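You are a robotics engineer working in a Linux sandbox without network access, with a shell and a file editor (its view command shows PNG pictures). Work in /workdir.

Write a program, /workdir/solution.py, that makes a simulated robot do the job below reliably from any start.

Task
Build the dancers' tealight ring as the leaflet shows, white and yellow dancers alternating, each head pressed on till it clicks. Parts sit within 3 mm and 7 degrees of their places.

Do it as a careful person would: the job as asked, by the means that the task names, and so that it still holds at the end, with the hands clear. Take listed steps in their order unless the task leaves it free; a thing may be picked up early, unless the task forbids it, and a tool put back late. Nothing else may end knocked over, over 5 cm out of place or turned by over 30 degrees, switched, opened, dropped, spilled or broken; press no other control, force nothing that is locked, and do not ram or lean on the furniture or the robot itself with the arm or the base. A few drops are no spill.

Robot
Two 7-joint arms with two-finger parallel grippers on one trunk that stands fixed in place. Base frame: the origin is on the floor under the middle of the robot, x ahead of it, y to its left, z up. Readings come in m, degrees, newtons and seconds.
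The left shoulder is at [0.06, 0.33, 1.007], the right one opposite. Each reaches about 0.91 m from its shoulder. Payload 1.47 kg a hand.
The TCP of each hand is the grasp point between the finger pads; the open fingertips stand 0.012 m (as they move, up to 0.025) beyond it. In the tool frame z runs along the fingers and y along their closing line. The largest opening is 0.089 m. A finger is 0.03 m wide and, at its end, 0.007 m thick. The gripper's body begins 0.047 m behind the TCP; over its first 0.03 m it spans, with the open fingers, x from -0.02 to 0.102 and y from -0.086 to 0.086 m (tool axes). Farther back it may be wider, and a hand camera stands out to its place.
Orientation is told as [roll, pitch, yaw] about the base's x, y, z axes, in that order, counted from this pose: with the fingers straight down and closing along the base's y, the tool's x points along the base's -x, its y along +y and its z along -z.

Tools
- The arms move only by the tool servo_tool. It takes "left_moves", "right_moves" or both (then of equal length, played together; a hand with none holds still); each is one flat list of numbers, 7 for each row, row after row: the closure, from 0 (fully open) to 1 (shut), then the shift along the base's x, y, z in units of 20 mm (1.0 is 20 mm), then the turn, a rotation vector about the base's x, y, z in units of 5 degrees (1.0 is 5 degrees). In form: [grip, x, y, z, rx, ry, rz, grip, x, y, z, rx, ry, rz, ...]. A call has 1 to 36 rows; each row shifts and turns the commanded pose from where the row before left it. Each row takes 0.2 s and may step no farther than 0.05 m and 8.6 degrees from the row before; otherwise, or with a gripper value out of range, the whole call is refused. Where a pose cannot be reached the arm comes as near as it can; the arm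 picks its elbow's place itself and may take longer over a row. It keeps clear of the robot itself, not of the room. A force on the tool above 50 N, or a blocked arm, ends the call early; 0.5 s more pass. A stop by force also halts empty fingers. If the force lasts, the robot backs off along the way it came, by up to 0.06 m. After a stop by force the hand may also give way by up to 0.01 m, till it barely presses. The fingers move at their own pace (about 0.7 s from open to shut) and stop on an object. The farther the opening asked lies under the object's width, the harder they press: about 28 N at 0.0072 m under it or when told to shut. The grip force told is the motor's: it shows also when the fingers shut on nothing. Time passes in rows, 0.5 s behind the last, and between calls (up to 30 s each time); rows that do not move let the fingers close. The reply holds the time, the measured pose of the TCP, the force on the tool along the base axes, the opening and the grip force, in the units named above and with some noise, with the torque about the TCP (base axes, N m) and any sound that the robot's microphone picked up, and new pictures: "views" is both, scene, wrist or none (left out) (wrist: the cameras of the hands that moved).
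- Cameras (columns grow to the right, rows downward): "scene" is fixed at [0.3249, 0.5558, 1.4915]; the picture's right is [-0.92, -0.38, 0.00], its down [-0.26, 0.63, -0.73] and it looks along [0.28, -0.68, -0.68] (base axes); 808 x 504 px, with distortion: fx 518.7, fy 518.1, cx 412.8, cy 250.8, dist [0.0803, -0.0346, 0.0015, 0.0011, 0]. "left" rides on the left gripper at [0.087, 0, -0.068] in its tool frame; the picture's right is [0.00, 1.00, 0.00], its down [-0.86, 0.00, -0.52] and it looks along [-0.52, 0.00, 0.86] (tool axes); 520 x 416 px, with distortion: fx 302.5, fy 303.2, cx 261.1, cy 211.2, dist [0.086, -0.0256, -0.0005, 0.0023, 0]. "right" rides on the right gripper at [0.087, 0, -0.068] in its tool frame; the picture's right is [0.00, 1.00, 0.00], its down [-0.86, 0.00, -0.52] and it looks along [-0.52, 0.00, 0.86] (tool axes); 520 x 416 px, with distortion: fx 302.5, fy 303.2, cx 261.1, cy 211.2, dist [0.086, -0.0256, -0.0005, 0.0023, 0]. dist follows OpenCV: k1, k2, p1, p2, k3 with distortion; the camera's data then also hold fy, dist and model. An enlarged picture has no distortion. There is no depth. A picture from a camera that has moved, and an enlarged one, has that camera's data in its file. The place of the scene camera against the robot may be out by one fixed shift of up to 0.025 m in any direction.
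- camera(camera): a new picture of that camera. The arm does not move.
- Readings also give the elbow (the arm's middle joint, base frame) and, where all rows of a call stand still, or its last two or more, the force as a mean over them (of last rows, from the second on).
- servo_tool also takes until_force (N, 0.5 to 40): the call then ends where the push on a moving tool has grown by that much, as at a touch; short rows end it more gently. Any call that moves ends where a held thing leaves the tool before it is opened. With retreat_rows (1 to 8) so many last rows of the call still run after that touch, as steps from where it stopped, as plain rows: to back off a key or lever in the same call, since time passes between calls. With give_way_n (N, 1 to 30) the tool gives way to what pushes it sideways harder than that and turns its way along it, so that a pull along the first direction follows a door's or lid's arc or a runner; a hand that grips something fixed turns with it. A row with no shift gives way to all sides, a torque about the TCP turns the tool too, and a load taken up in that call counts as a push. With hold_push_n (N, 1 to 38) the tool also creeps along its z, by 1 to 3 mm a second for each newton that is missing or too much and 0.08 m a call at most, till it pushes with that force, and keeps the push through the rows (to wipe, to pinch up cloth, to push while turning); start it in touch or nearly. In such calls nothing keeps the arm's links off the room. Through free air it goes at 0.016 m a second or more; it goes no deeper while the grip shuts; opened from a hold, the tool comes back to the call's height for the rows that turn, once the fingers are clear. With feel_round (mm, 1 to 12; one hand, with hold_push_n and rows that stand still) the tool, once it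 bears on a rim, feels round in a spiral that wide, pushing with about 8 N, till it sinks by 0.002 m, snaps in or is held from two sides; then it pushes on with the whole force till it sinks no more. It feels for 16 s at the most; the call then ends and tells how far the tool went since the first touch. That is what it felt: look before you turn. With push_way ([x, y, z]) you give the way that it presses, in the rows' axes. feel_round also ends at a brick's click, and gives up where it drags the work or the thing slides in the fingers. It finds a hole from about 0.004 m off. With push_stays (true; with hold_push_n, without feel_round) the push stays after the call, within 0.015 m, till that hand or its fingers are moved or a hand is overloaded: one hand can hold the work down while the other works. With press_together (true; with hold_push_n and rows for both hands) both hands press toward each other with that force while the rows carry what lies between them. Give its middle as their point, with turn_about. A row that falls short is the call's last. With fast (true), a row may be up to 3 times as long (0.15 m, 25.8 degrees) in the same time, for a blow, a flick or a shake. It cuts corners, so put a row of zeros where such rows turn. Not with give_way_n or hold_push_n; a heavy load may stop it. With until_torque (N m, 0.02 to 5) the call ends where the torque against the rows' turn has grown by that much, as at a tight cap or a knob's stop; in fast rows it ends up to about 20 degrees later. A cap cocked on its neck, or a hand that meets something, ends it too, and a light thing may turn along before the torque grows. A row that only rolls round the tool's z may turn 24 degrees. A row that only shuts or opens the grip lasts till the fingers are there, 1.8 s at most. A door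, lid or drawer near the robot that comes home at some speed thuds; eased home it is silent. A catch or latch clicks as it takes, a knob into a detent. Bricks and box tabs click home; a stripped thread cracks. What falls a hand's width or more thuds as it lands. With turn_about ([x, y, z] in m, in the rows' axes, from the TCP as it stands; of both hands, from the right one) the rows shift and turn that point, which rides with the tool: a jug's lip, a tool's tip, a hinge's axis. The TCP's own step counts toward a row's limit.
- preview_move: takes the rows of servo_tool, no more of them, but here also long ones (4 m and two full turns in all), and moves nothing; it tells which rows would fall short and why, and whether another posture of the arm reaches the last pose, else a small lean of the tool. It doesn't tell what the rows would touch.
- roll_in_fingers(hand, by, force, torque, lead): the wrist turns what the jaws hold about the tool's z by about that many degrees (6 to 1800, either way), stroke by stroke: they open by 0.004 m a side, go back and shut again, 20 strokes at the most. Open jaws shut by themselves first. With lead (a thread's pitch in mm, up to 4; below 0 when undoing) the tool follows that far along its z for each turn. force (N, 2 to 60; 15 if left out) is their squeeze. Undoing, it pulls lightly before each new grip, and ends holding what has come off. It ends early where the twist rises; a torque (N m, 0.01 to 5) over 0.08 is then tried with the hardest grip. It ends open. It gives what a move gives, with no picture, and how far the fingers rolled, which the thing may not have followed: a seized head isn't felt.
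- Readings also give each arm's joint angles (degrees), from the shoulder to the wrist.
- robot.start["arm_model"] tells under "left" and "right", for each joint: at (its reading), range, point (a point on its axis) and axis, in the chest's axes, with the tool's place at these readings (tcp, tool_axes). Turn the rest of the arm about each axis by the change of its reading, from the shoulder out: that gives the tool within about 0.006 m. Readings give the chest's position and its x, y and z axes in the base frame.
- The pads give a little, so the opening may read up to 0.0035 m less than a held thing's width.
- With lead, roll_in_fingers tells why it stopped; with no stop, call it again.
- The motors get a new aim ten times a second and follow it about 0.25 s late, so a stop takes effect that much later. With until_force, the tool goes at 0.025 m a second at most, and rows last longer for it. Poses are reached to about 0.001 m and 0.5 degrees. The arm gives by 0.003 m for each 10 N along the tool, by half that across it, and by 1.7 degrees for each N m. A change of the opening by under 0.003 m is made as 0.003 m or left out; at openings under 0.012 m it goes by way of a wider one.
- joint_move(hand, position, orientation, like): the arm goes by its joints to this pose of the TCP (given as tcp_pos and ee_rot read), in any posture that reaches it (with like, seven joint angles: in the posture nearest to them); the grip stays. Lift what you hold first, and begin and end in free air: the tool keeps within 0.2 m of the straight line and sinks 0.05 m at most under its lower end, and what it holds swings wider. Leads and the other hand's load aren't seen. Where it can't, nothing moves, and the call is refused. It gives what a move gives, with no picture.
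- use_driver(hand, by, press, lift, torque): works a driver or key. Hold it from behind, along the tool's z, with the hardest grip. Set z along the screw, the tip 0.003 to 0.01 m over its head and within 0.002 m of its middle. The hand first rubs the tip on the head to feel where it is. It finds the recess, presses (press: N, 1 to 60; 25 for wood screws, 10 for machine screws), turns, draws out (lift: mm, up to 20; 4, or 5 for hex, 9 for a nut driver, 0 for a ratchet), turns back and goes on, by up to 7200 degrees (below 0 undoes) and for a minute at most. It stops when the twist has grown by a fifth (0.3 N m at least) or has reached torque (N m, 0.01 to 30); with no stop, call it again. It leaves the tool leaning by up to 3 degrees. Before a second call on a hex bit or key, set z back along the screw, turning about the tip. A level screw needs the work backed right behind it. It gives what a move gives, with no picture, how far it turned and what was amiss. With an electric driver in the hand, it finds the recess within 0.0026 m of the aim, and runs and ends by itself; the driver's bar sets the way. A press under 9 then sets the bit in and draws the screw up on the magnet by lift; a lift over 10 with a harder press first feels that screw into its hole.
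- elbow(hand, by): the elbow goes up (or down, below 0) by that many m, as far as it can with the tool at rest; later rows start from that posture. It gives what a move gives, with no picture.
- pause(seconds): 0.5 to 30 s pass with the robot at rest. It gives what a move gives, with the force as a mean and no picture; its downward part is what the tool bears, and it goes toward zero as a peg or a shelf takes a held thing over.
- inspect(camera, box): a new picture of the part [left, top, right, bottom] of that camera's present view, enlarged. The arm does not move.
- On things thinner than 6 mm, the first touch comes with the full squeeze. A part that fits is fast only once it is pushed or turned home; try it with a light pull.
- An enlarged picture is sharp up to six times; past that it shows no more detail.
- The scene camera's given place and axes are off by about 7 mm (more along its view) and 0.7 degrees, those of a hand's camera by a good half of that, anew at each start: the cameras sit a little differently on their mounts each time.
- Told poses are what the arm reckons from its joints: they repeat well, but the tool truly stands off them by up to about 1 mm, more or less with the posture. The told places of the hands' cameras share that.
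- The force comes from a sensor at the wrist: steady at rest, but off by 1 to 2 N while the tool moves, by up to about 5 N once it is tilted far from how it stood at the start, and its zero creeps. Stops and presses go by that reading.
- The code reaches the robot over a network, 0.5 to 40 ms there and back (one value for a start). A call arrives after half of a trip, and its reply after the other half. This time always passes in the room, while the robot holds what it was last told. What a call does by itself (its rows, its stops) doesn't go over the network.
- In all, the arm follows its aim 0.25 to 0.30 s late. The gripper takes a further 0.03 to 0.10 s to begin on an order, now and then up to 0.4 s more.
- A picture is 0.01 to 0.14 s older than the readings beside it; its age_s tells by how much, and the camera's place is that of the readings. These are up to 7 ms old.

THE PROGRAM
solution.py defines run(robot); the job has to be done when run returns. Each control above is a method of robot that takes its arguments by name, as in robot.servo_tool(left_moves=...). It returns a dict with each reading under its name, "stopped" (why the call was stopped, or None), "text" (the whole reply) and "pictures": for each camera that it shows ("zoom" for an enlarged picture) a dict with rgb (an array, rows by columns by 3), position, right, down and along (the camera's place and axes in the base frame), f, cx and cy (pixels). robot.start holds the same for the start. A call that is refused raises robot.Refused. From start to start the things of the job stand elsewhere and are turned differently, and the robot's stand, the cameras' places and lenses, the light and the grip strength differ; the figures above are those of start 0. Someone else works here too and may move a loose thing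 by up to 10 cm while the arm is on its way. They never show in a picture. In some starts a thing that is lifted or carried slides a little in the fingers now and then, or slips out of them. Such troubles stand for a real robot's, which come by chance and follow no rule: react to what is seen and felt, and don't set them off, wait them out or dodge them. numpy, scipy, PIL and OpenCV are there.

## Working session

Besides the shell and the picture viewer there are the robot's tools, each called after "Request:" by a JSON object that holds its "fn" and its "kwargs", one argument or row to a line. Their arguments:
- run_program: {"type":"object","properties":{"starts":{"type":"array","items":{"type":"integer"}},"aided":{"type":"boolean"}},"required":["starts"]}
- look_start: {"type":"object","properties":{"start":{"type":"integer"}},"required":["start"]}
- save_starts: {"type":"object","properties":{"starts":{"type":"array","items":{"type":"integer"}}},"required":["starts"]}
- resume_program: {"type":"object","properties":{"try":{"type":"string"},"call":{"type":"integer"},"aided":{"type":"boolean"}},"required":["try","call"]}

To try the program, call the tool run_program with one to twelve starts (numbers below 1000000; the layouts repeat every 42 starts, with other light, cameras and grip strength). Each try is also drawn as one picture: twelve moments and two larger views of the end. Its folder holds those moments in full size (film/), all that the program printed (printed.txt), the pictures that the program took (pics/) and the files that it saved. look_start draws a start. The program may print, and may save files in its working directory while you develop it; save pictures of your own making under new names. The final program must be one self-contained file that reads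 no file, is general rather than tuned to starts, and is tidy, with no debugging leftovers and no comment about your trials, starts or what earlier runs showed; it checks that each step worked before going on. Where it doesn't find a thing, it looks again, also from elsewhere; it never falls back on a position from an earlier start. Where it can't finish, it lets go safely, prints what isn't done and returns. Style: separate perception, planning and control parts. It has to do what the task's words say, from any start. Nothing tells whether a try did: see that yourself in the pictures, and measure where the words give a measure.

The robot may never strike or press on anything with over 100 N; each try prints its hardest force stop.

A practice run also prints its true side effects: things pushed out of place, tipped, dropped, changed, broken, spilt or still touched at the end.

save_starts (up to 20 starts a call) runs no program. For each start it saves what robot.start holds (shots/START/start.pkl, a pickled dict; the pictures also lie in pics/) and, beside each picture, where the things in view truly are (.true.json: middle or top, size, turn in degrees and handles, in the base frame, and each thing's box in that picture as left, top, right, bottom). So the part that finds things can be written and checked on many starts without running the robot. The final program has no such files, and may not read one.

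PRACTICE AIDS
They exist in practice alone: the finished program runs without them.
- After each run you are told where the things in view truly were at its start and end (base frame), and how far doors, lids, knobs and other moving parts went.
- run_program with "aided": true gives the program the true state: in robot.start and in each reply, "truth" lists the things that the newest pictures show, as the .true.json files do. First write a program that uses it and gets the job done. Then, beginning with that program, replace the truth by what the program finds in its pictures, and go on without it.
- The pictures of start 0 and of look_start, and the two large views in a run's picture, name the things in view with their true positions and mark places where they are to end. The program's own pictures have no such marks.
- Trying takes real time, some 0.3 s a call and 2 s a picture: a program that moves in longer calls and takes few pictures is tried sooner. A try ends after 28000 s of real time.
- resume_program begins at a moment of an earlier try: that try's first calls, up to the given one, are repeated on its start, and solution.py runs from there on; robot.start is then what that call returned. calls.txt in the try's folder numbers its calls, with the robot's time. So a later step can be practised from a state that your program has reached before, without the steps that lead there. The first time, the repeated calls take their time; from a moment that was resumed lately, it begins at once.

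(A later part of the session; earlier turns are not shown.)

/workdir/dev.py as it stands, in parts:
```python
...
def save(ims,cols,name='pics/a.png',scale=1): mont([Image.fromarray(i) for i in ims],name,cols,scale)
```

Request:
{"fn": "run_program", "kwargs": {
  "starts": [187,188,189,190,191,192,193,194,195,196,197,200]
}}

```text
start 187: the program ran to its end; ended at 787 s after 564 calls; force stops 0; side effects: none; picture: runs/047_start187/film.png
truly, at the start (base frame, m): slotted disc middle [0.617, 0.004, 0.749], turned -86.0 degrees; dancer middle [0.524, 0.274, 0.791], turned -86.0 degrees; dancer middle [0.594, 0.279, 0.791], turned -86.0 degrees; dancer middle [0.663, 0.284, 0.791], turned -86.0 degrees; dancer middle [0.67, 0.194, 0.791], turned -86.0 degrees; dancer middle [0.6, 0.189, 0.791], turned -86.0 degrees; dancer middle [0.53, 0.184, 0.791], turned -86.0 degrees; brass holder middle [0.46, -0.062, 0.752], turned 161.0 degrees; battery tealight middle [0.829, -0.385, 0.763], turned -58.0 degrees; clear tube shade middle [0.586, -0.453, 0.777], turned -170.0 degrees; bead head middle [0.439, -0.16, 0.749], turned 172.0 degrees; bead head middle [0.433, 0.031, 0.749], turned -41.0 degrees; bead head middle [0.445, -0.271, 0.749], turned 172.0 degrees; bead head middle [0.657, -0.401, 0.749], turned -159.0 degrees; bead head middle [0.586, -0.27, 0.757], turned -90.0 degrees; bead head middle [0.462, -0.364, 0.749], turned 127.0 degrees
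truly, at the end (base frame, m): slotted disc middle [0.608, 0.02, 0.749], turned -87.0 degrees; dancer middle [0.669, 0.023, 0.791], turned -87.0 degrees; dancer middle [0.635, 0.074, 0.791], turned -27.0 degrees; dancer middle [0.58, -0.035, 0.791], turned -27.0 degrees; dancer middle [0.641, -0.032, 0.791], turned 33.0 degrees; dancer middle [0.574, 0.071, 0.791], turned 33.0 degrees; dancer middle [0.547, 0.017, 0.791], turned -87.0 degrees; brass holder middle [0.608, 0.02, 0.76], turned 163.0 degrees; battery tealight middle [0.608, 0.02, 0.775], turned -28.0 degrees; clear tube shade middle [0.608, 0.021, 0.795], turned -120.0 degrees; bead head middle [0.547, 0.017, 0.834], turned 180.0 degrees; bead head middle [0.641, -0.032, 0.834], turned -55.0 degrees; bead head middle [0.58, -0.035, 0.834], turned -128.0 degrees; bead head middle [0.669, 0.023, 0.834], turned -141.0 degrees; bead head middle [0.635, 0.074, 0.834], turned -24.0 degrees; bead head middle [0.574, 0.071, 0.834], turned 164.0 degrees
Setback: the tealight slipped out of the fingers.
The ring is built.

start 188: the program ran to its end; ended at 645 s after 513 calls; force stops 0; side effects: none; picture: runs/047_start188/film.png
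truly, at the start (base frame, m): slotted disc middle [0.613, -0.023, 0.749], turned -102.0 degrees; dancer middle [0.501, 0.298, 0.791], turned -91.0 degrees; dancer middle [0.571, 0.297, 0.791], turned -91.0 degrees; dancer middle [0.641, 0.296, 0.791], turned -91.0 degrees; dancer middle [0.639, 0.206, 0.791], turned -91.0 degrees; dancer middle [0.569, 0.207, 0.791], turned -91.0 degrees; dancer middle [0.499, 0.208, 0.791], turned -91.0 degrees; brass holder middle [0.433, -0.233, 0.752], turned -46.0 degrees; battery tealight middle [0.447, -0.065, 0.763], turned -77.0 degrees; clear tube shade middle [0.75, -0.315, 0.777], turned -142.0 degrees; bead head middle [0.554, -0.421, 0.749], turned 7.0 degrees; bead head middle [0.69, -0.418, 0.749], turned -100.0 degrees; bead head middle [0.744, -0.205, 0.749], turned -72.0 degrees; bead head middle [0.601, -0.514, 0.749], turned 65.0 degrees; bead head middle [0.57, -0.28, 0.757], turned -90.0 degrees; bead head middle [0.447, -0.413, 0.749], turned -36.0 degrees
truly, at the end (base frame, m): slotted disc middle [0.588, -0.008, 0.749], turned -102.0 degrees; dancer middle [0.629, 0.038, 0.791], turned -42.0 degrees; dancer middle [0.569, 0.05, 0.791], turned 18.0 degrees; dancer middle [0.529, 0.005, 0.791], turned -102.0 degrees; dancer middle [0.547, -0.053, 0.791], turned -42.0 degrees; dancer middle [0.607, -0.066, 0.791], turned 18.0 degrees; dancer middle [0.648, -0.021, 0.791], turned -102.0 degrees; brass holder middle [0.588, -0.008, 0.76], turned -26.0 degrees; battery tealight middle [0.589, -0.008, 0.775], turned -69.0 degrees; clear tube shade middle [0.589, -0.008, 0.795], turned -113.0 degrees; bead head middle [0.648, -0.021, 0.834], turned 54.0 degrees; bead head middle [0.569, 0.05, 0.834],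 turned -68.0 degrees; bead head middle [0.607, -0.066, 0.834], turned -86.0 degrees; bead head middle [0.529, 0.005, 0.834], turned 80.0 degrees; bead head middle [0.547, -0.053, 0.834], turned -58.0 degrees; bead head middle [0.629, 0.038, 0.834], turned 33.0 degrees
The ring is built.

start 189: the program ran to its end; ended at 712 s after 534 calls; force stops 0; side effects: none; picture: runs/047_start189/film.png
truly, at the start (base frame, m): slotted disc middle [0.587, 0.075, 0.749], turned -89.0 degrees; dancer middle [0.53, 0.375, 0.791], turned -90.0 degrees; dancer middle [0.6, 0.375, 0.791], turned -90.0 degrees; dancer middle [0.67, 0.375, 0.791], turned -90.0 degrees; dancer middle [0.67, 0.285, 0.791], turned -90.0 degrees; dancer middle [0.6, 0.285, 0.791], turned -90.0 degrees; dancer middle [0.53, 0.285, 0.791], turned -90.0 degrees; brass holder middle [0.625, -0.118, 0.76], turned -90.0 degrees; battery tealight middle [0.46, -0.364, 0.763], turned -146.0 degrees; clear tube shade middle [0.826, -0.185, 0.777], turned -60.0 degrees; bead head middle [0.56, -0.34, 0.749], turned -153.0 degrees; bead head middle [0.446, -0.008, 0.749], turned 125.0 degrees; bead head middle [0.744, -0.147, 0.749], turned 1.0 degrees; bead head middle [0.447, -0.058, 0.749], turned -62.0 degrees; bead head middle [0.57, -0.18, 0.757], turned -90.0 degrees; bead head middle [0.759, -0.351, 0.749], turned 141.0 degrees
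truly, at the end (base frame, m): slotted disc middle [0.586, 0.075, 0.749], turned -89.0 degrees; dancer middle [0.647, 0.076, 0.791], turned 91.0 degrees; dancer middle [0.526, 0.074, 0.791], turned 91.0 degrees; dancer middle [0.557, 0.021, 0.791], turned 151.0 degrees; dancer middle [0.618, 0.023, 0.791], turned 31.0 degrees; dancer middle [0.555, 0.127, 0.791], turned 31.0 degrees; dancer middle [0.616, 0.128, 0.791], turned -29.0 degrees; brass holder middle [0.586, 0.075, 0.76], turned -76.0 degrees; battery tealight middle [0.587, 0.076, 0.775], turned -116.0 degrees; clear tube shade middle [0.586, 0.075, 0.795], turned -35.0 degrees; bead head middle [0.555, 0.127, 0.834], turned -120.0 degrees; bead head middle [0.618, 0.023, 0.834], turned 94.0 degrees; bead head middle [0.526, 0.074, 0.834], turned 4.0 degrees; bead head middle [0.557, 0.021, 0.834], turned -33.0 degrees; bead head middle [0.616, 0.128, 0.834], turned -42.0 degrees; bead head middle [0.647, 0.076, 0.834], turned 174.0 degrees
The ring is built.

start 190: the program ran to its end; ended at 748 s after 562 calls; force stops 0; side effects: none; picture: runs/047_start190/film.png
truly, at the start (base frame, m): slotted disc middle [0.546, 0.022, 0.749], turned -77.0 degrees; dancer middle [0.489, 0.319, 0.791], turned -88.0 degrees; dancer middle [0.559, 0.321, 0.791], turned -88.0 degrees; dancer middle [0.629, 0.323, 0.791], turned -88.0 degrees; dancer middle [0.631, 0.233, 0.791], turned -88.0 degrees; dancer middle [0.561, 0.231, 0.791], turned -88.0 degrees; dancer middle [0.491, 0.229, 0.791], turned -88.0 degrees; brass holder middle [0.575, -0.168, 0.76], turned -90.0 degrees; battery tealight middle [0.39, -0.301, 0.763], turned 172.0 degrees; clear tube shade middle [0.46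, -0.406, 0.777], turned 43.0 degrees; bead head middle [0.804, -0.284, 0.749], turned -138.0 degrees; bead head middle [0.416, -0.253, 0.749], turned -2.0 degrees; bead head middle [0.647, -0.311, 0.757], turned 77.0 degrees; bead head middle [0.387, -0.193, 0.749], turned 175.0 degrees; bead head middle [0.52, -0.23, 0.757], turned -90.0 degrees; bead head middle [0.711, -0.416, 0.749], turned 4.0 degrees
truly, at the end (base frame, m): slotted disc middle [0.547, 0.023, 0.749], turned -77.0 degrees; dancer middle [0.607, 0.036, 0.791], turned -77.0 degrees; dancer middle [0.488, 0.009, 0.791], turned -77.0 degrees; dancer middle [0.53, -0.036, 0.791], turned -17.0 degrees; dancer middle [0.59, -0.022, 0.791], turned 43.0 degrees; dancer middle [0.506, 0.067, 0.791], turned 43.0 degrees; dancer middle [0.566, 0.081, 0.791], turned -17.0 degrees; brass holder middle [0.548, 0.023, 0.76], turned -78.0 degrees; battery tealight middle [0.549, 0.023, 0.775], turned 144.0 degrees; clear tube shade middle [0.548, 0.023, 0.795], turned 88.0 degrees; bead head middle [0.607, 0.036, 0.834], turned -111.0 degrees; bead head middle [0.506, 0.067, 0.834], turned 171.0 degrees; bead head middle [0.59, -0.022, 0.834], turned 62.0 degrees; bead head middle [0.488, 0.009, 0.834], turned 172.0 degrees; bead head middle [0.53, -0.036, 0.834], turned -48.0 degrees; bead head middle [0.566, 0.081, 0.834], turned 77.0 degrees
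The ring is built.

start 191: the program ran to its end; ended at 1042 s after 729 calls; force stops 0; side effects: none; picture: runs/047_start191/film.png
truly, at the start (base frame, m): slotted disc middle [0.524, 0.134, 0.749], turned -82.0 degrees; dancer middle [0.421, 0.428, 0.791], turned -88.0 degrees; dancer middle [0.491, 0.43, 0.791], turned -88.0 degrees; dancer middle [0.561, 0.432, 0.791], turned -88.0 degrees; dancer middle [0.564, 0.342, 0.791], turned -88.0 degrees; dancer middle [0.494, 0.34, 0.791], turned -88.0 degrees; dancer middle [0.424, 0.338, 0.791], turned -88.0 degrees; brass holder middle [0.516, -0.271, 0.752], turned 53.0 degrees; battery tealight middle [0.432, -0.306, 0.763], turned 16.0 degrees; clear tube shade middle [0.334, -0.247, 0.777], turned 34.0 degrees; bead head middle [0.656, -0.279, 0.749], turned -42.0 degrees; bead head middle [0.343, -0.015, 0.749], turned 15.0 degrees; bead head middle [0.345, -0.136, 0.749], turned -79.0 degrees; bead head middle [0.367, -0.177, 0.749], turned 99.0 degrees; bead head middle [0.492, -0.12, 0.757], turned -92.0 degrees; bead head middle [0.489, -0.179, 0.757], turned -92.0 degrees
truly, at the end (base frame, m): slotted disc middle [0.524, 0.133, 0.749], turned -82.0 degrees; dancer middle [0.585, 0.142, 0.791], turned 98.0 degrees; dancer middle [0.464, 0.125, 0.791], turned 98.0 degrees; dancer middle [0.487, 0.182, 0.791], turned -142.0 degrees; dancer middle [0.562, 0.085, 0.791], turned 38.0 degrees; dancer middle [0.501, 0.077, 0.791], turned -22.0 degrees; dancer middle [0.547, 0.19, 0.791], turned -22.0 degrees; brass holder middle [0.524, 0.134, 0.76], turned 91.0 degrees; battery tealight middle [0.523, 0.135, 0.775], turned 45.0 degrees; clear tube shade middle [0.524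, 0.133, 0.795], turned 76.0 degrees; bead head middle [0.585, 0.142, 0.834], turned -34.0 degrees; bead head middle [0.501, 0.077, 0.834], turned 66.0 degrees; bead head middle [0.562, 0.085, 0.834], turned -14.0 degrees; bead head middle [0.547, 0.19, 0.834], turned 175.0 degrees; bead head middle [0.464, 0.125, 0.834], turned -76.0 degrees; bead head middle [0.487, 0.182, 0.834], turned -13.0 degrees
Setback: the holder slipped out of the fingers.
Setback: the white dancer slipped out of the fingers.
The ring is built.

start 192: the program ran to its end; ended at 672 s after 508 calls; force stops 0; side effects: none; picture: runs/047_start192/film.png
truly, at the start (base frame, m): slotted disc middle [0.415, 0.031, 0.749], turned -80.0 degrees; dancer middle [0.296, 0.314, 0.791], turned -73.0 degrees; dancer middle [0.363, 0.335, 0.791], turned -73.0 degrees; dancer middle [0.43, 0.355, 0.791], turned -73.0 degrees; dancer middle [0.456, 0.268, 0.791], turned -73.0 degrees; dancer middle [0.389, 0.248, 0.791], turned -73.0 degrees; dancer middle [0.322, 0.228, 0.791], turned -73.0 degrees; brass holder middle [0.473, -0.381, 0.752], turned -88.0 degrees; battery tealight middle [0.32, -0.389, 0.763], turned 129.0 degrees; clear tube shade middle [0.672, -0.268, 0.777], turned -23.0 degrees; bead head middle [0.415, -0.305, 0.757], turned 11.0 degrees; bead head middle [0.237, -0.24, 0.749], turned -23.0 degrees; bead head middle [0.231, -0.312, 0.749], turned 23.0 degrees; bead head middle [0.258, -0.187, 0.749], turned 28.0 degrees; bead head middle [0.37, -0.23, 0.757], turned -90.0 degrees; bead head middle [0.255, -0.118, 0.749], turned 121.0 degrees
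truly, at the end (base frame, m): slotted disc middle [0.415, 0.031, 0.749], turned -80.0 degrees; dancer middle [0.475, 0.042, 0.791], turned -80.0 degrees; dancer middle [0.436, 0.089, 0.791], turned -20.0 degrees; dancer middle [0.394, -0.027, 0.791], turned -20.0 degrees; dancer middle [0.355, 0.021, 0.791], turned -80.0 degrees; dancer middle [0.376, 0.078, 0.791], turned 40.0 degrees; dancer middle [0.454, -0.015, 0.791], turned 40.0 degrees; brass holder middle [0.415, 0.031, 0.76], turned -33.0 degrees; battery tealight middle [0.416, 0.032, 0.775], turned -178.0 degrees; clear tube shade middle [0.415, 0.032, 0.795], turned 65.0 degrees; bead head middle [0.436, 0.089, 0.834], turned 91.0 degrees; bead head middle [0.475, 0.042, 0.834], turned 35.0 degrees; bead head middle [0.376, 0.078, 0.834], turned 107.0 degrees; bead head middle [0.394, -0.027, 0.834], turned 99.0 degrees; bead head middle [0.355, 0.021, 0.834], turned -81.0 degrees; bead head middle [0.454, -0.015, 0.834], turned -167.0 degrees
The ring is built.

start 193: the program ran to its end; ended at 633 s after 495 calls; force stops 0; side effects: none; picture: runs/047_start193/film.png
truly, at the start (base frame, m): slotted disc middle [0.566, 0.011, 0.749], turned -97.0 degrees; dancer middle [0.454, 0.332, 0.791], turned -89.0 degrees; dancer middle [0.524, 0.334, 0.791], turned -89.0 degrees; dancer middle [0.594, 0.335, 0.791], turned -89.0 degrees; dancer middle [0.597, 0.245, 0.791], turned -89.0 degrees; dancer middle [0.527, 0.244, 0.791], turned -89.0 degrees; dancer middle [0.457, 0.242, 0.791], turned -89.0 degrees; brass holder middle [0.407, -0.058, 0.752], turned 55.0 degrees; battery tealight middle [0.402, -0.173, 0.763], turned 34.0 degrees; clear tube shade middle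 [0.409, -0.259, 0.777], turned 25.0 degrees; bead head middle [0.681, -0.208, 0.749], turned -152.0 degrees; bead head middle [0.591, -0.353, 0.749], turned 75.0 degrees; bead head middle [0.705, -0.276, 0.749], turned 114.0 degrees; bead head middle [0.52, -0.17, 0.757], turned -90.0 degrees; bead head middle [0.52, -0.23, 0.757], turned -90.0 degrees; bead head middle [0.522, -0.413, 0.749], turned -30.0 degrees
truly, at the end (base frame, m): slotted disc middle [0.567, 0.011, 0.749], turned -97.0 degrees; dancer middle [0.604, 0.059, 0.791], turned -37.0 degrees; dancer middle [0.544, 0.067, 0.791], turned 23.0 degrees; dancer middle [0.507, 0.019, 0.791], turned -97.0 degrees; dancer middle [0.53, -0.038, 0.791], turned -37.0 degrees; dancer middle [0.59, -0.045, 0.791], turned 23.0 degrees; dancer middle [0.628, 0.003, 0.791], turned -97.0 degrees; brass holder middle [0.567, 0.011, 0.76], turned 49.0 degrees; battery tealight middle [0.568, 0.011, 0.775], turned 13.0 degrees; clear tube shade middle [0.567, 0.012, 0.795], turned 54.0 degrees; bead head middle [0.59, -0.045, 0.834], turned -134.0 degrees; bead head middle [0.507, 0.019, 0.834], turned 174.0 degrees; bead head middle [0.544, 0.067, 0.834], turned 122.0 degrees; bead head middle [0.628, 0.003, 0.834], turned -64.0 degrees; bead head middle [0.53, -0.038, 0.834], turned -50.0 degrees; bead head middle [0.604, 0.059, 0.834], turned 36.0 degrees
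The ring is built.

start 194: the program ran to its end; ended at 677 s after 519 calls; force stops 0; side effects: none; picture: runs/047_start194/film.png
truly, at the start (base frame, m): slotted disc middle [0.602, -0.038, 0.749], turned -78.0 degrees; dancer middle [0.53, 0.275, 0.791], turned -90.0 degrees; dancer middle [0.6, 0.275, 0.791], turned -90.0 degrees; dancer middle [0.67, 0.275, 0.791], turned -90.0 degrees; dancer middle [0.67, 0.185, 0.791], turned -90.0 degrees; dancer middle [0.6, 0.185, 0.791], turned -90.0 degrees; dancer middle [0.53, 0.185, 0.791], turned -90.0 degrees; brass holder middle [0.448, 0.067, 0.752], turned -180.0 degrees; battery tealight middle [0.455, -0.412, 0.763], turned 171.0 degrees; clear tube shade middle [0.457, -0.124, 0.777], turned 77.0 degrees; bead head middle [0.747, -0.198, 0.749], turned 114.0 degrees; bead head middle [0.772, -0.439, 0.749], turned -75.0 degrees; bead head middle [0.45, -0.263, 0.749], turned 59.0 degrees; bead head middle [0.718, -0.446, 0.749], turned 127.0 degrees; bead head middle [0.57, -0.28, 0.757], turned -90.0 degrees; bead head middle [0.524, -0.368, 0.757], turned -88.0 degrees
truly, at the end (base frame, m): slotted disc middle [0.575, -0.022, 0.749], turned -78.0 degrees; dancer middle [0.635, -0.009, 0.791], turned -78.0 degrees; dancer middle [0.594, 0.037, 0.791], turned -18.0 degrees; dancer middle [0.557, -0.08, 0.791], turned -18.0 degrees; dancer middle [0.617, -0.067, 0.791], turned 42.0 degrees; dancer middle [0.534, 0.023, 0.791], turned 43.0 degrees; dancer middle [0.516, -0.035, 0.791], turned -77.0 degrees; brass holder middle [0.576, -0.021, 0.76], turned 174.0 degrees; battery tealight middle [0.575, -0.022, 0.775], turned -146.0 degrees; clear tube shade middle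 [0.576, -0.021, 0.795], turned 76.0 degrees; bead head middle [0.516, -0.035, 0.834], turned 125.0 degrees; bead head middle [0.635, -0.009, 0.834], turned -47.0 degrees; bead head middle [0.594, 0.037, 0.834], turned 114.0 degrees; bead head middle [0.534, 0.023, 0.834], turned -121.0 degrees; bead head middle [0.617, -0.067, 0.834], turned -135.0 degrees; bead head middle [0.557, -0.08, 0.834], turned -87.0 degrees
The ring is built.

start 195: the program ran to its end; ended at 653 s after 507 calls; force stops 0; side effects: none; picture: runs/047_start195/film.png
truly, at the start (base frame, m): slotted disc middle [0.63, -0.003, 0.749], turned -90.0 degrees; dancer middle [0.515, 0.346, 0.791], turned -101.0 degrees; dancer middle [0.583, 0.332, 0.791], turned -101.0 degrees; dancer middle [0.652, 0.319, 0.791], turned -101.0 degrees; dancer middle [0.635, 0.231, 0.791], turned -101.0 degrees; dancer middle [0.566, 0.244, 0.791], turned -101.0 degrees; dancer middle [0.497, 0.257, 0.791], turned -101.0 degrees; brass holder middle [0.448, -0.123, 0.752], turned 76.0 degrees; battery tealight middle [0.444, -0.216, 0.763], turned -97.0 degrees; clear tube shade middle [0.685, -0.213, 0.785], turned -88.0 degrees; bead head middle [0.688, -0.404, 0.749], turned -153.0 degrees; bead head middle [0.516, -0.378, 0.749], turned 176.0 degrees; bead head middle [0.69, -0.465, 0.749], turned 105.0 degrees; bead head middle [0.724, -0.351, 0.749], turned -51.0 degrees; bead head middle [0.585, -0.217, 0.757], turned -88.0 degrees; bead head middle [0.46, -0.339, 0.749], turned 50.0 degrees
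truly, at the end (base frame, m): slotted disc middle [0.602, 0.013, 0.749], turned -89.0 degrees; dancer middle [0.663, 0.014, 0.791], turned 90.0 degrees; dancer middle [0.632, 0.066, 0.791], turned 151.0 degrees; dancer middle [0.573, -0.04, 0.791], turned 150.0 degrees; dancer middle [0.634, -0.04, 0.791], turned -149.0 degrees; dancer middle [0.571, 0.065, 0.791], turned -150.0 degrees; dancer middle [0.541, 0.012, 0.791], turned 91.0 degrees; brass holder middle [0.603, 0.013, 0.76], turned 77.0 degrees; battery tealight middle [0.603, 0.013, 0.775], turned -87.0 degrees; clear tube shade middle [0.603, 0.012, 0.795], turned -63.0 degrees; bead head middle [0.632, 0.066, 0.834], turned -111.0 degrees; bead head middle [0.663, 0.014, 0.834], turned -153.0 degrees; bead head middle [0.541, 0.012, 0.834], turned 151.0 degrees; bead head middle [0.573, -0.04, 0.834], turned 5.0 degrees; bead head middle [0.634, -0.04, 0.834], turned -72.0 degrees; bead head middle [0.571, 0.065, 0.834], turned 142.0 degrees
The ring is built.

start 196: the program ran to its end; ended at 609 s after 497 calls; force stops 0; side effects: none; picture: runs/047_start196/film.png
truly, at the start (base frame, m): slotted disc middle [0.492, 0.012, 0.749], turned -103.0 degrees; dancer middle [0.428, 0.344, 0.791], turned -94.0 degrees; dancer middle [0.498, 0.339, 0.791], turned -94.0 degrees; dancer middle [0.568, 0.334, 0.791], turned -94.0 degrees; dancer middle [0.562, 0.244, 0.791], turned -94.0 degrees; dancer middle [0.492, 0.249, 0.791], turned -94.0 degrees; dancer middle [0.422, 0.254, 0.791], turned -94.0 degrees; brass holder middle [0.332, -0.197, 0.752], turned -68.0 degrees; battery tealight middle [0.568, -0.315, 0.77], turned -172.0 degrees; clear tube shade middle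 [0.757, -0.262, 0.777], turned 22.0 degrees; bead head middle [0.354, -0.295, 0.749], turned 115.0 degrees; bead head middle [0.523, -0.424, 0.749], turned -98.0 degrees; bead head middle [0.383, -0.367, 0.749], turned 50.0 degrees; bead head middle [0.446, -0.361, 0.749], turned -19.0 degrees; bead head middle [0.47, -0.23, 0.757], turned -90.0 degrees; bead head middle [0.346, -0.063, 0.749], turned 61.0 degrees
truly, at the end (base frame, m): slotted disc middle [0.493, 0.012, 0.749], turned -103.0 degrees; dancer middle [0.534, 0.057, 0.791], turned 137.0 degrees; dancer middle [0.475, 0.071, 0.791], turned -163.0 degrees; dancer middle [0.511, -0.046, 0.791], turned -163.0 degrees; dancer middle [0.552, -0.001, 0.791], turned -103.0 degrees; dancer middle [0.434, 0.026, 0.791], turned -103.0 degrees; dancer middle [0.452, -0.032, 0.791], turned -43.0 degrees; brass holder middle [0.493, 0.013, 0.76], turned -67.0 degrees; battery tealight middle [0.493, 0.012, 0.775], turned -139.0 degrees; clear tube shade middle [0.493, 0.013, 0.795], turned 29.0 degrees; bead head middle [0.511, -0.046, 0.834], turned 131.0 degrees; bead head middle [0.475, 0.071, 0.834], turned -65.0 degrees; bead head middle [0.534, 0.057, 0.834], turned 96.0 degrees; bead head middle [0.434, 0.026, 0.834], turned 134.0 degrees; bead head middle [0.452, -0.032, 0.834], turned -72.0 degrees; bead head middle [0.552, -0.001, 0.834], turned 77.0 degrees
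The ring is built.

start 197: the program ran to its end; ended at 986 s after 726 calls; force stops 0; side effects: none; picture: runs/047_start197/film.png
truly, at the start (base frame, m): slotted disc middle [0.71, -0.017, 0.749], turned -109.0 degrees; dancer middle [0.603, 0.282, 0.791], turned -91.0 degrees; dancer middle [0.673, 0.28, 0.791], turned -91.0 degrees; dancer middle [0.743, 0.279, 0.791], turned -91.0 degrees; dancer middle [0.741, 0.189, 0.791], turned -91.0 degrees; dancer middle [0.671, 0.19, 0.791], turned -91.0 degrees; dancer middle [0.601, 0.192, 0.791], turned -91.0 degrees; brass holder middle [0.536, -0.299, 0.752], turned -53.0 degrees; battery tealight middle [0.856, -0.297, 0.763], turned 101.0 degrees; clear tube shade middle [0.62, -0.401, 0.781], turned -166.0 degrees; bead head middle [0.541, 0.008, 0.749], turned 139.0 degrees; bead head middle [0.646, -0.509, 0.749], turned 168.0 degrees; bead head middle [0.554, -0.202, 0.749], turned 41.0 degrees; bead head middle [0.725, -0.392, 0.749], turned 0.0 degrees; bead head middle [0.67, -0.28, 0.757], turned -90.0 degrees; bead head middle [0.772, -0.369, 0.757], turned -49.0 degrees
truly, at the end (base frame, m): slotted disc middle [0.594, 0.027, 0.749], turned -108.0 degrees; dancer middle [0.64, 0.067, 0.791], turned -49.0 degrees; dancer middle [0.582, 0.086, 0.791], turned 11.0 degrees; dancer middle [0.607, -0.033, 0.791], turned 11.0 degrees; dancer middle [0.549, -0.014, 0.791], turned -49.0 degrees; dancer middle [0.537, 0.046, 0.791], turned -109.0 degrees; dancer middle [0.652, 0.007, 0.791], turned -108.0 degrees; brass holder middle [0.594, 0.026, 0.76], turned -25.0 degrees; battery tealight middle [0.595, 0.026, 0.775], turned 127.0 degrees; clear tube shade middle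 [0.594, 0.026, 0.795], turned -50.0 degrees; bead head middle [0.64, 0.067, 0.834], turned -141.0 degrees; bead head middle [0.607, -0.033, 0.834], turned -164.0 degrees; bead head middle [0.652, 0.007, 0.834], turned 41.0 degrees; bead head middle [0.549, -0.014, 0.834], turned 46.0 degrees; bead head middle [0.582, 0.086, 0.834], turned -32.0 degrees; bead head middle [0.537, 0.046, 0.834], turned 24.0 degrees
Setback: the head is not where it was.
The ring is built.

start 200: the program ran to its end; ended at 654 s after 507 calls; force stops 0; side effects: none; picture: runs/047_start200/film.png
truly, at the start (base frame, m): slotted disc middle [0.581, 0.102, 0.749], turned -93.0 degrees; dancer middle [0.465, 0.425, 0.791], turned -94.0 degrees; dancer middle [0.535, 0.42, 0.791], turned -94.0 degrees; dancer middle [0.605, 0.415, 0.791], turned -94.0 degrees; dancer middle [0.599, 0.325, 0.791], turned -94.0 degrees; dancer middle [0.529, 0.33, 0.791], turned -94.0 degrees; dancer middle [0.459, 0.335, 0.791], turned -94.0 degrees; brass holder middle [0.612, -0.065, 0.76], turned -100.0 degrees; battery tealight middle [0.65, -0.227, 0.77], turned 18.0 degrees; clear tube shade middle [0.489, -0.218, 0.783], turned -66.0 degrees; bead head middle [0.56, -0.28, 0.749], turned -140.0 degrees; bead head middle [0.397, -0.002, 0.749], turned 25.0 degrees; bead head middle [0.415, -0.112, 0.749], turned -143.0 degrees; bead head middle [0.382, 0.109, 0.749], turned -103.0 degrees; bead head middle [0.547, -0.117, 0.757], turned -100.0 degrees; bead head middle [0.39, -0.208, 0.749], turned -66.0 degrees
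truly, at the end (base frame, m): slotted disc middle [0.581, 0.102, 0.749], turned -93.0 degrees; dancer middle [0.642, 0.099, 0.791], turned 88.0 degrees; dancer middle [0.615, 0.153, 0.791], turned 147.0 degrees; dancer middle [0.549, 0.051, 0.791], turned 147.0 degrees; dancer middle [0.609, 0.048, 0.791], turned -153.0 degrees; dancer middle [0.554, 0.156, 0.791], turned -153.0 degrees; dancer middle [0.521, 0.105, 0.791], turned 87.0 degrees; brass holder middle [0.582, 0.102, 0.76], turned -74.0 degrees; battery tealight middle [0.582, 0.103, 0.775], turned 50.0 degrees; clear tube shade middle [0.582, 0.103, 0.795], turned -105.0 degrees; bead head middle [0.642, 0.099, 0.834], turned -125.0 degrees; bead head middle [0.615, 0.153, 0.834], turned 41.0 degrees; bead head middle [0.549, 0.051, 0.834], turned -112.0 degrees; bead head middle [0.554, 0.156, 0.834], turned -56.0 degrees; bead head middle [0.521, 0.105, 0.834], turned -87.0 degrees; bead head middle [0.609, 0.048, 0.834], turned -69.0 degrees
The ring is built.
```

```bash
cd /workdir && python - <<'E'
import glob,os
from PIL import Image,ImageDraw
S=[187,188,189,190,191,192,193,194,195,196,197,200]
W,H=390,312
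M=Image.new('RGB',(4*W,3*H))
for i,s in enumerate(S):
    f=sorted(glob.glob(f'runs/047_start{s}/pics/*.png'),key=lambda f:int(os.path.basename(f).split('_')[0]))[-1]
    im=Image.open(f).convert('RGB').resize((W,H));ImageDraw.Draw(im).text((4,4),str(s),fill=(255,0,0))
    M.paste(im,(i%4*W,i//4*H))
M.save('pics/end047.png')
E
```

```text
(no output)
```

View /workdir/pics/end047.png

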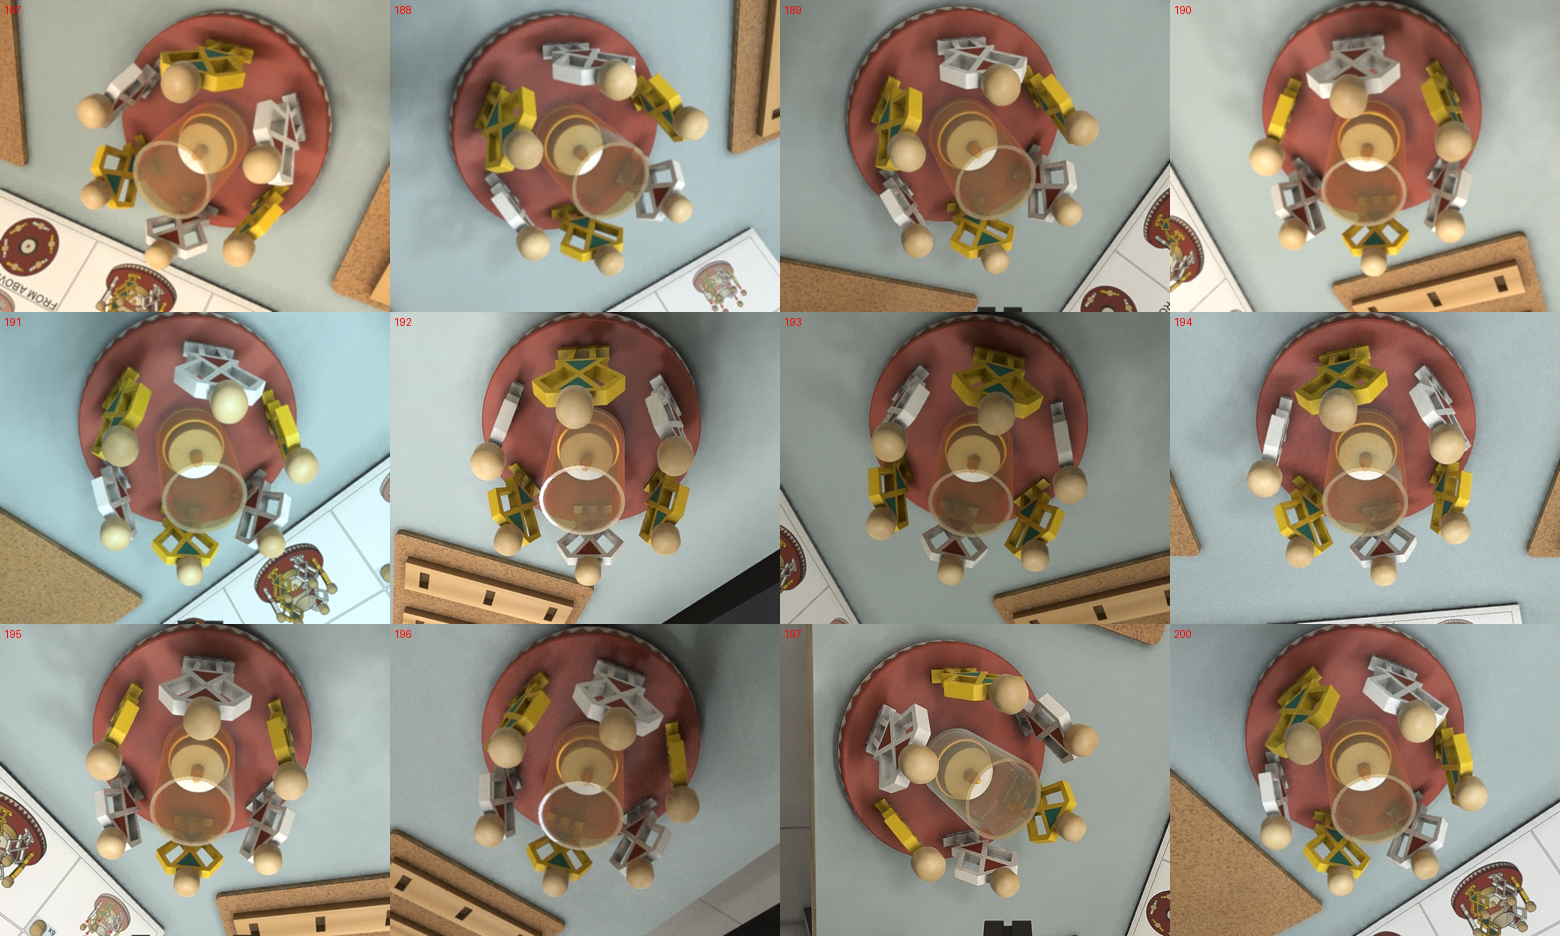

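```bash
cd /workdir && md5sum solution.py runs/047_start200/solution.py && python -m py_compile solution.py && echo compiles
```

```text
e76e337680c28b1f4c8533bdbe6381a5  solution.py
e76e337680c28b1f4c8533bdbe6381a5  runs/047_start200/solution.py
compiles
```

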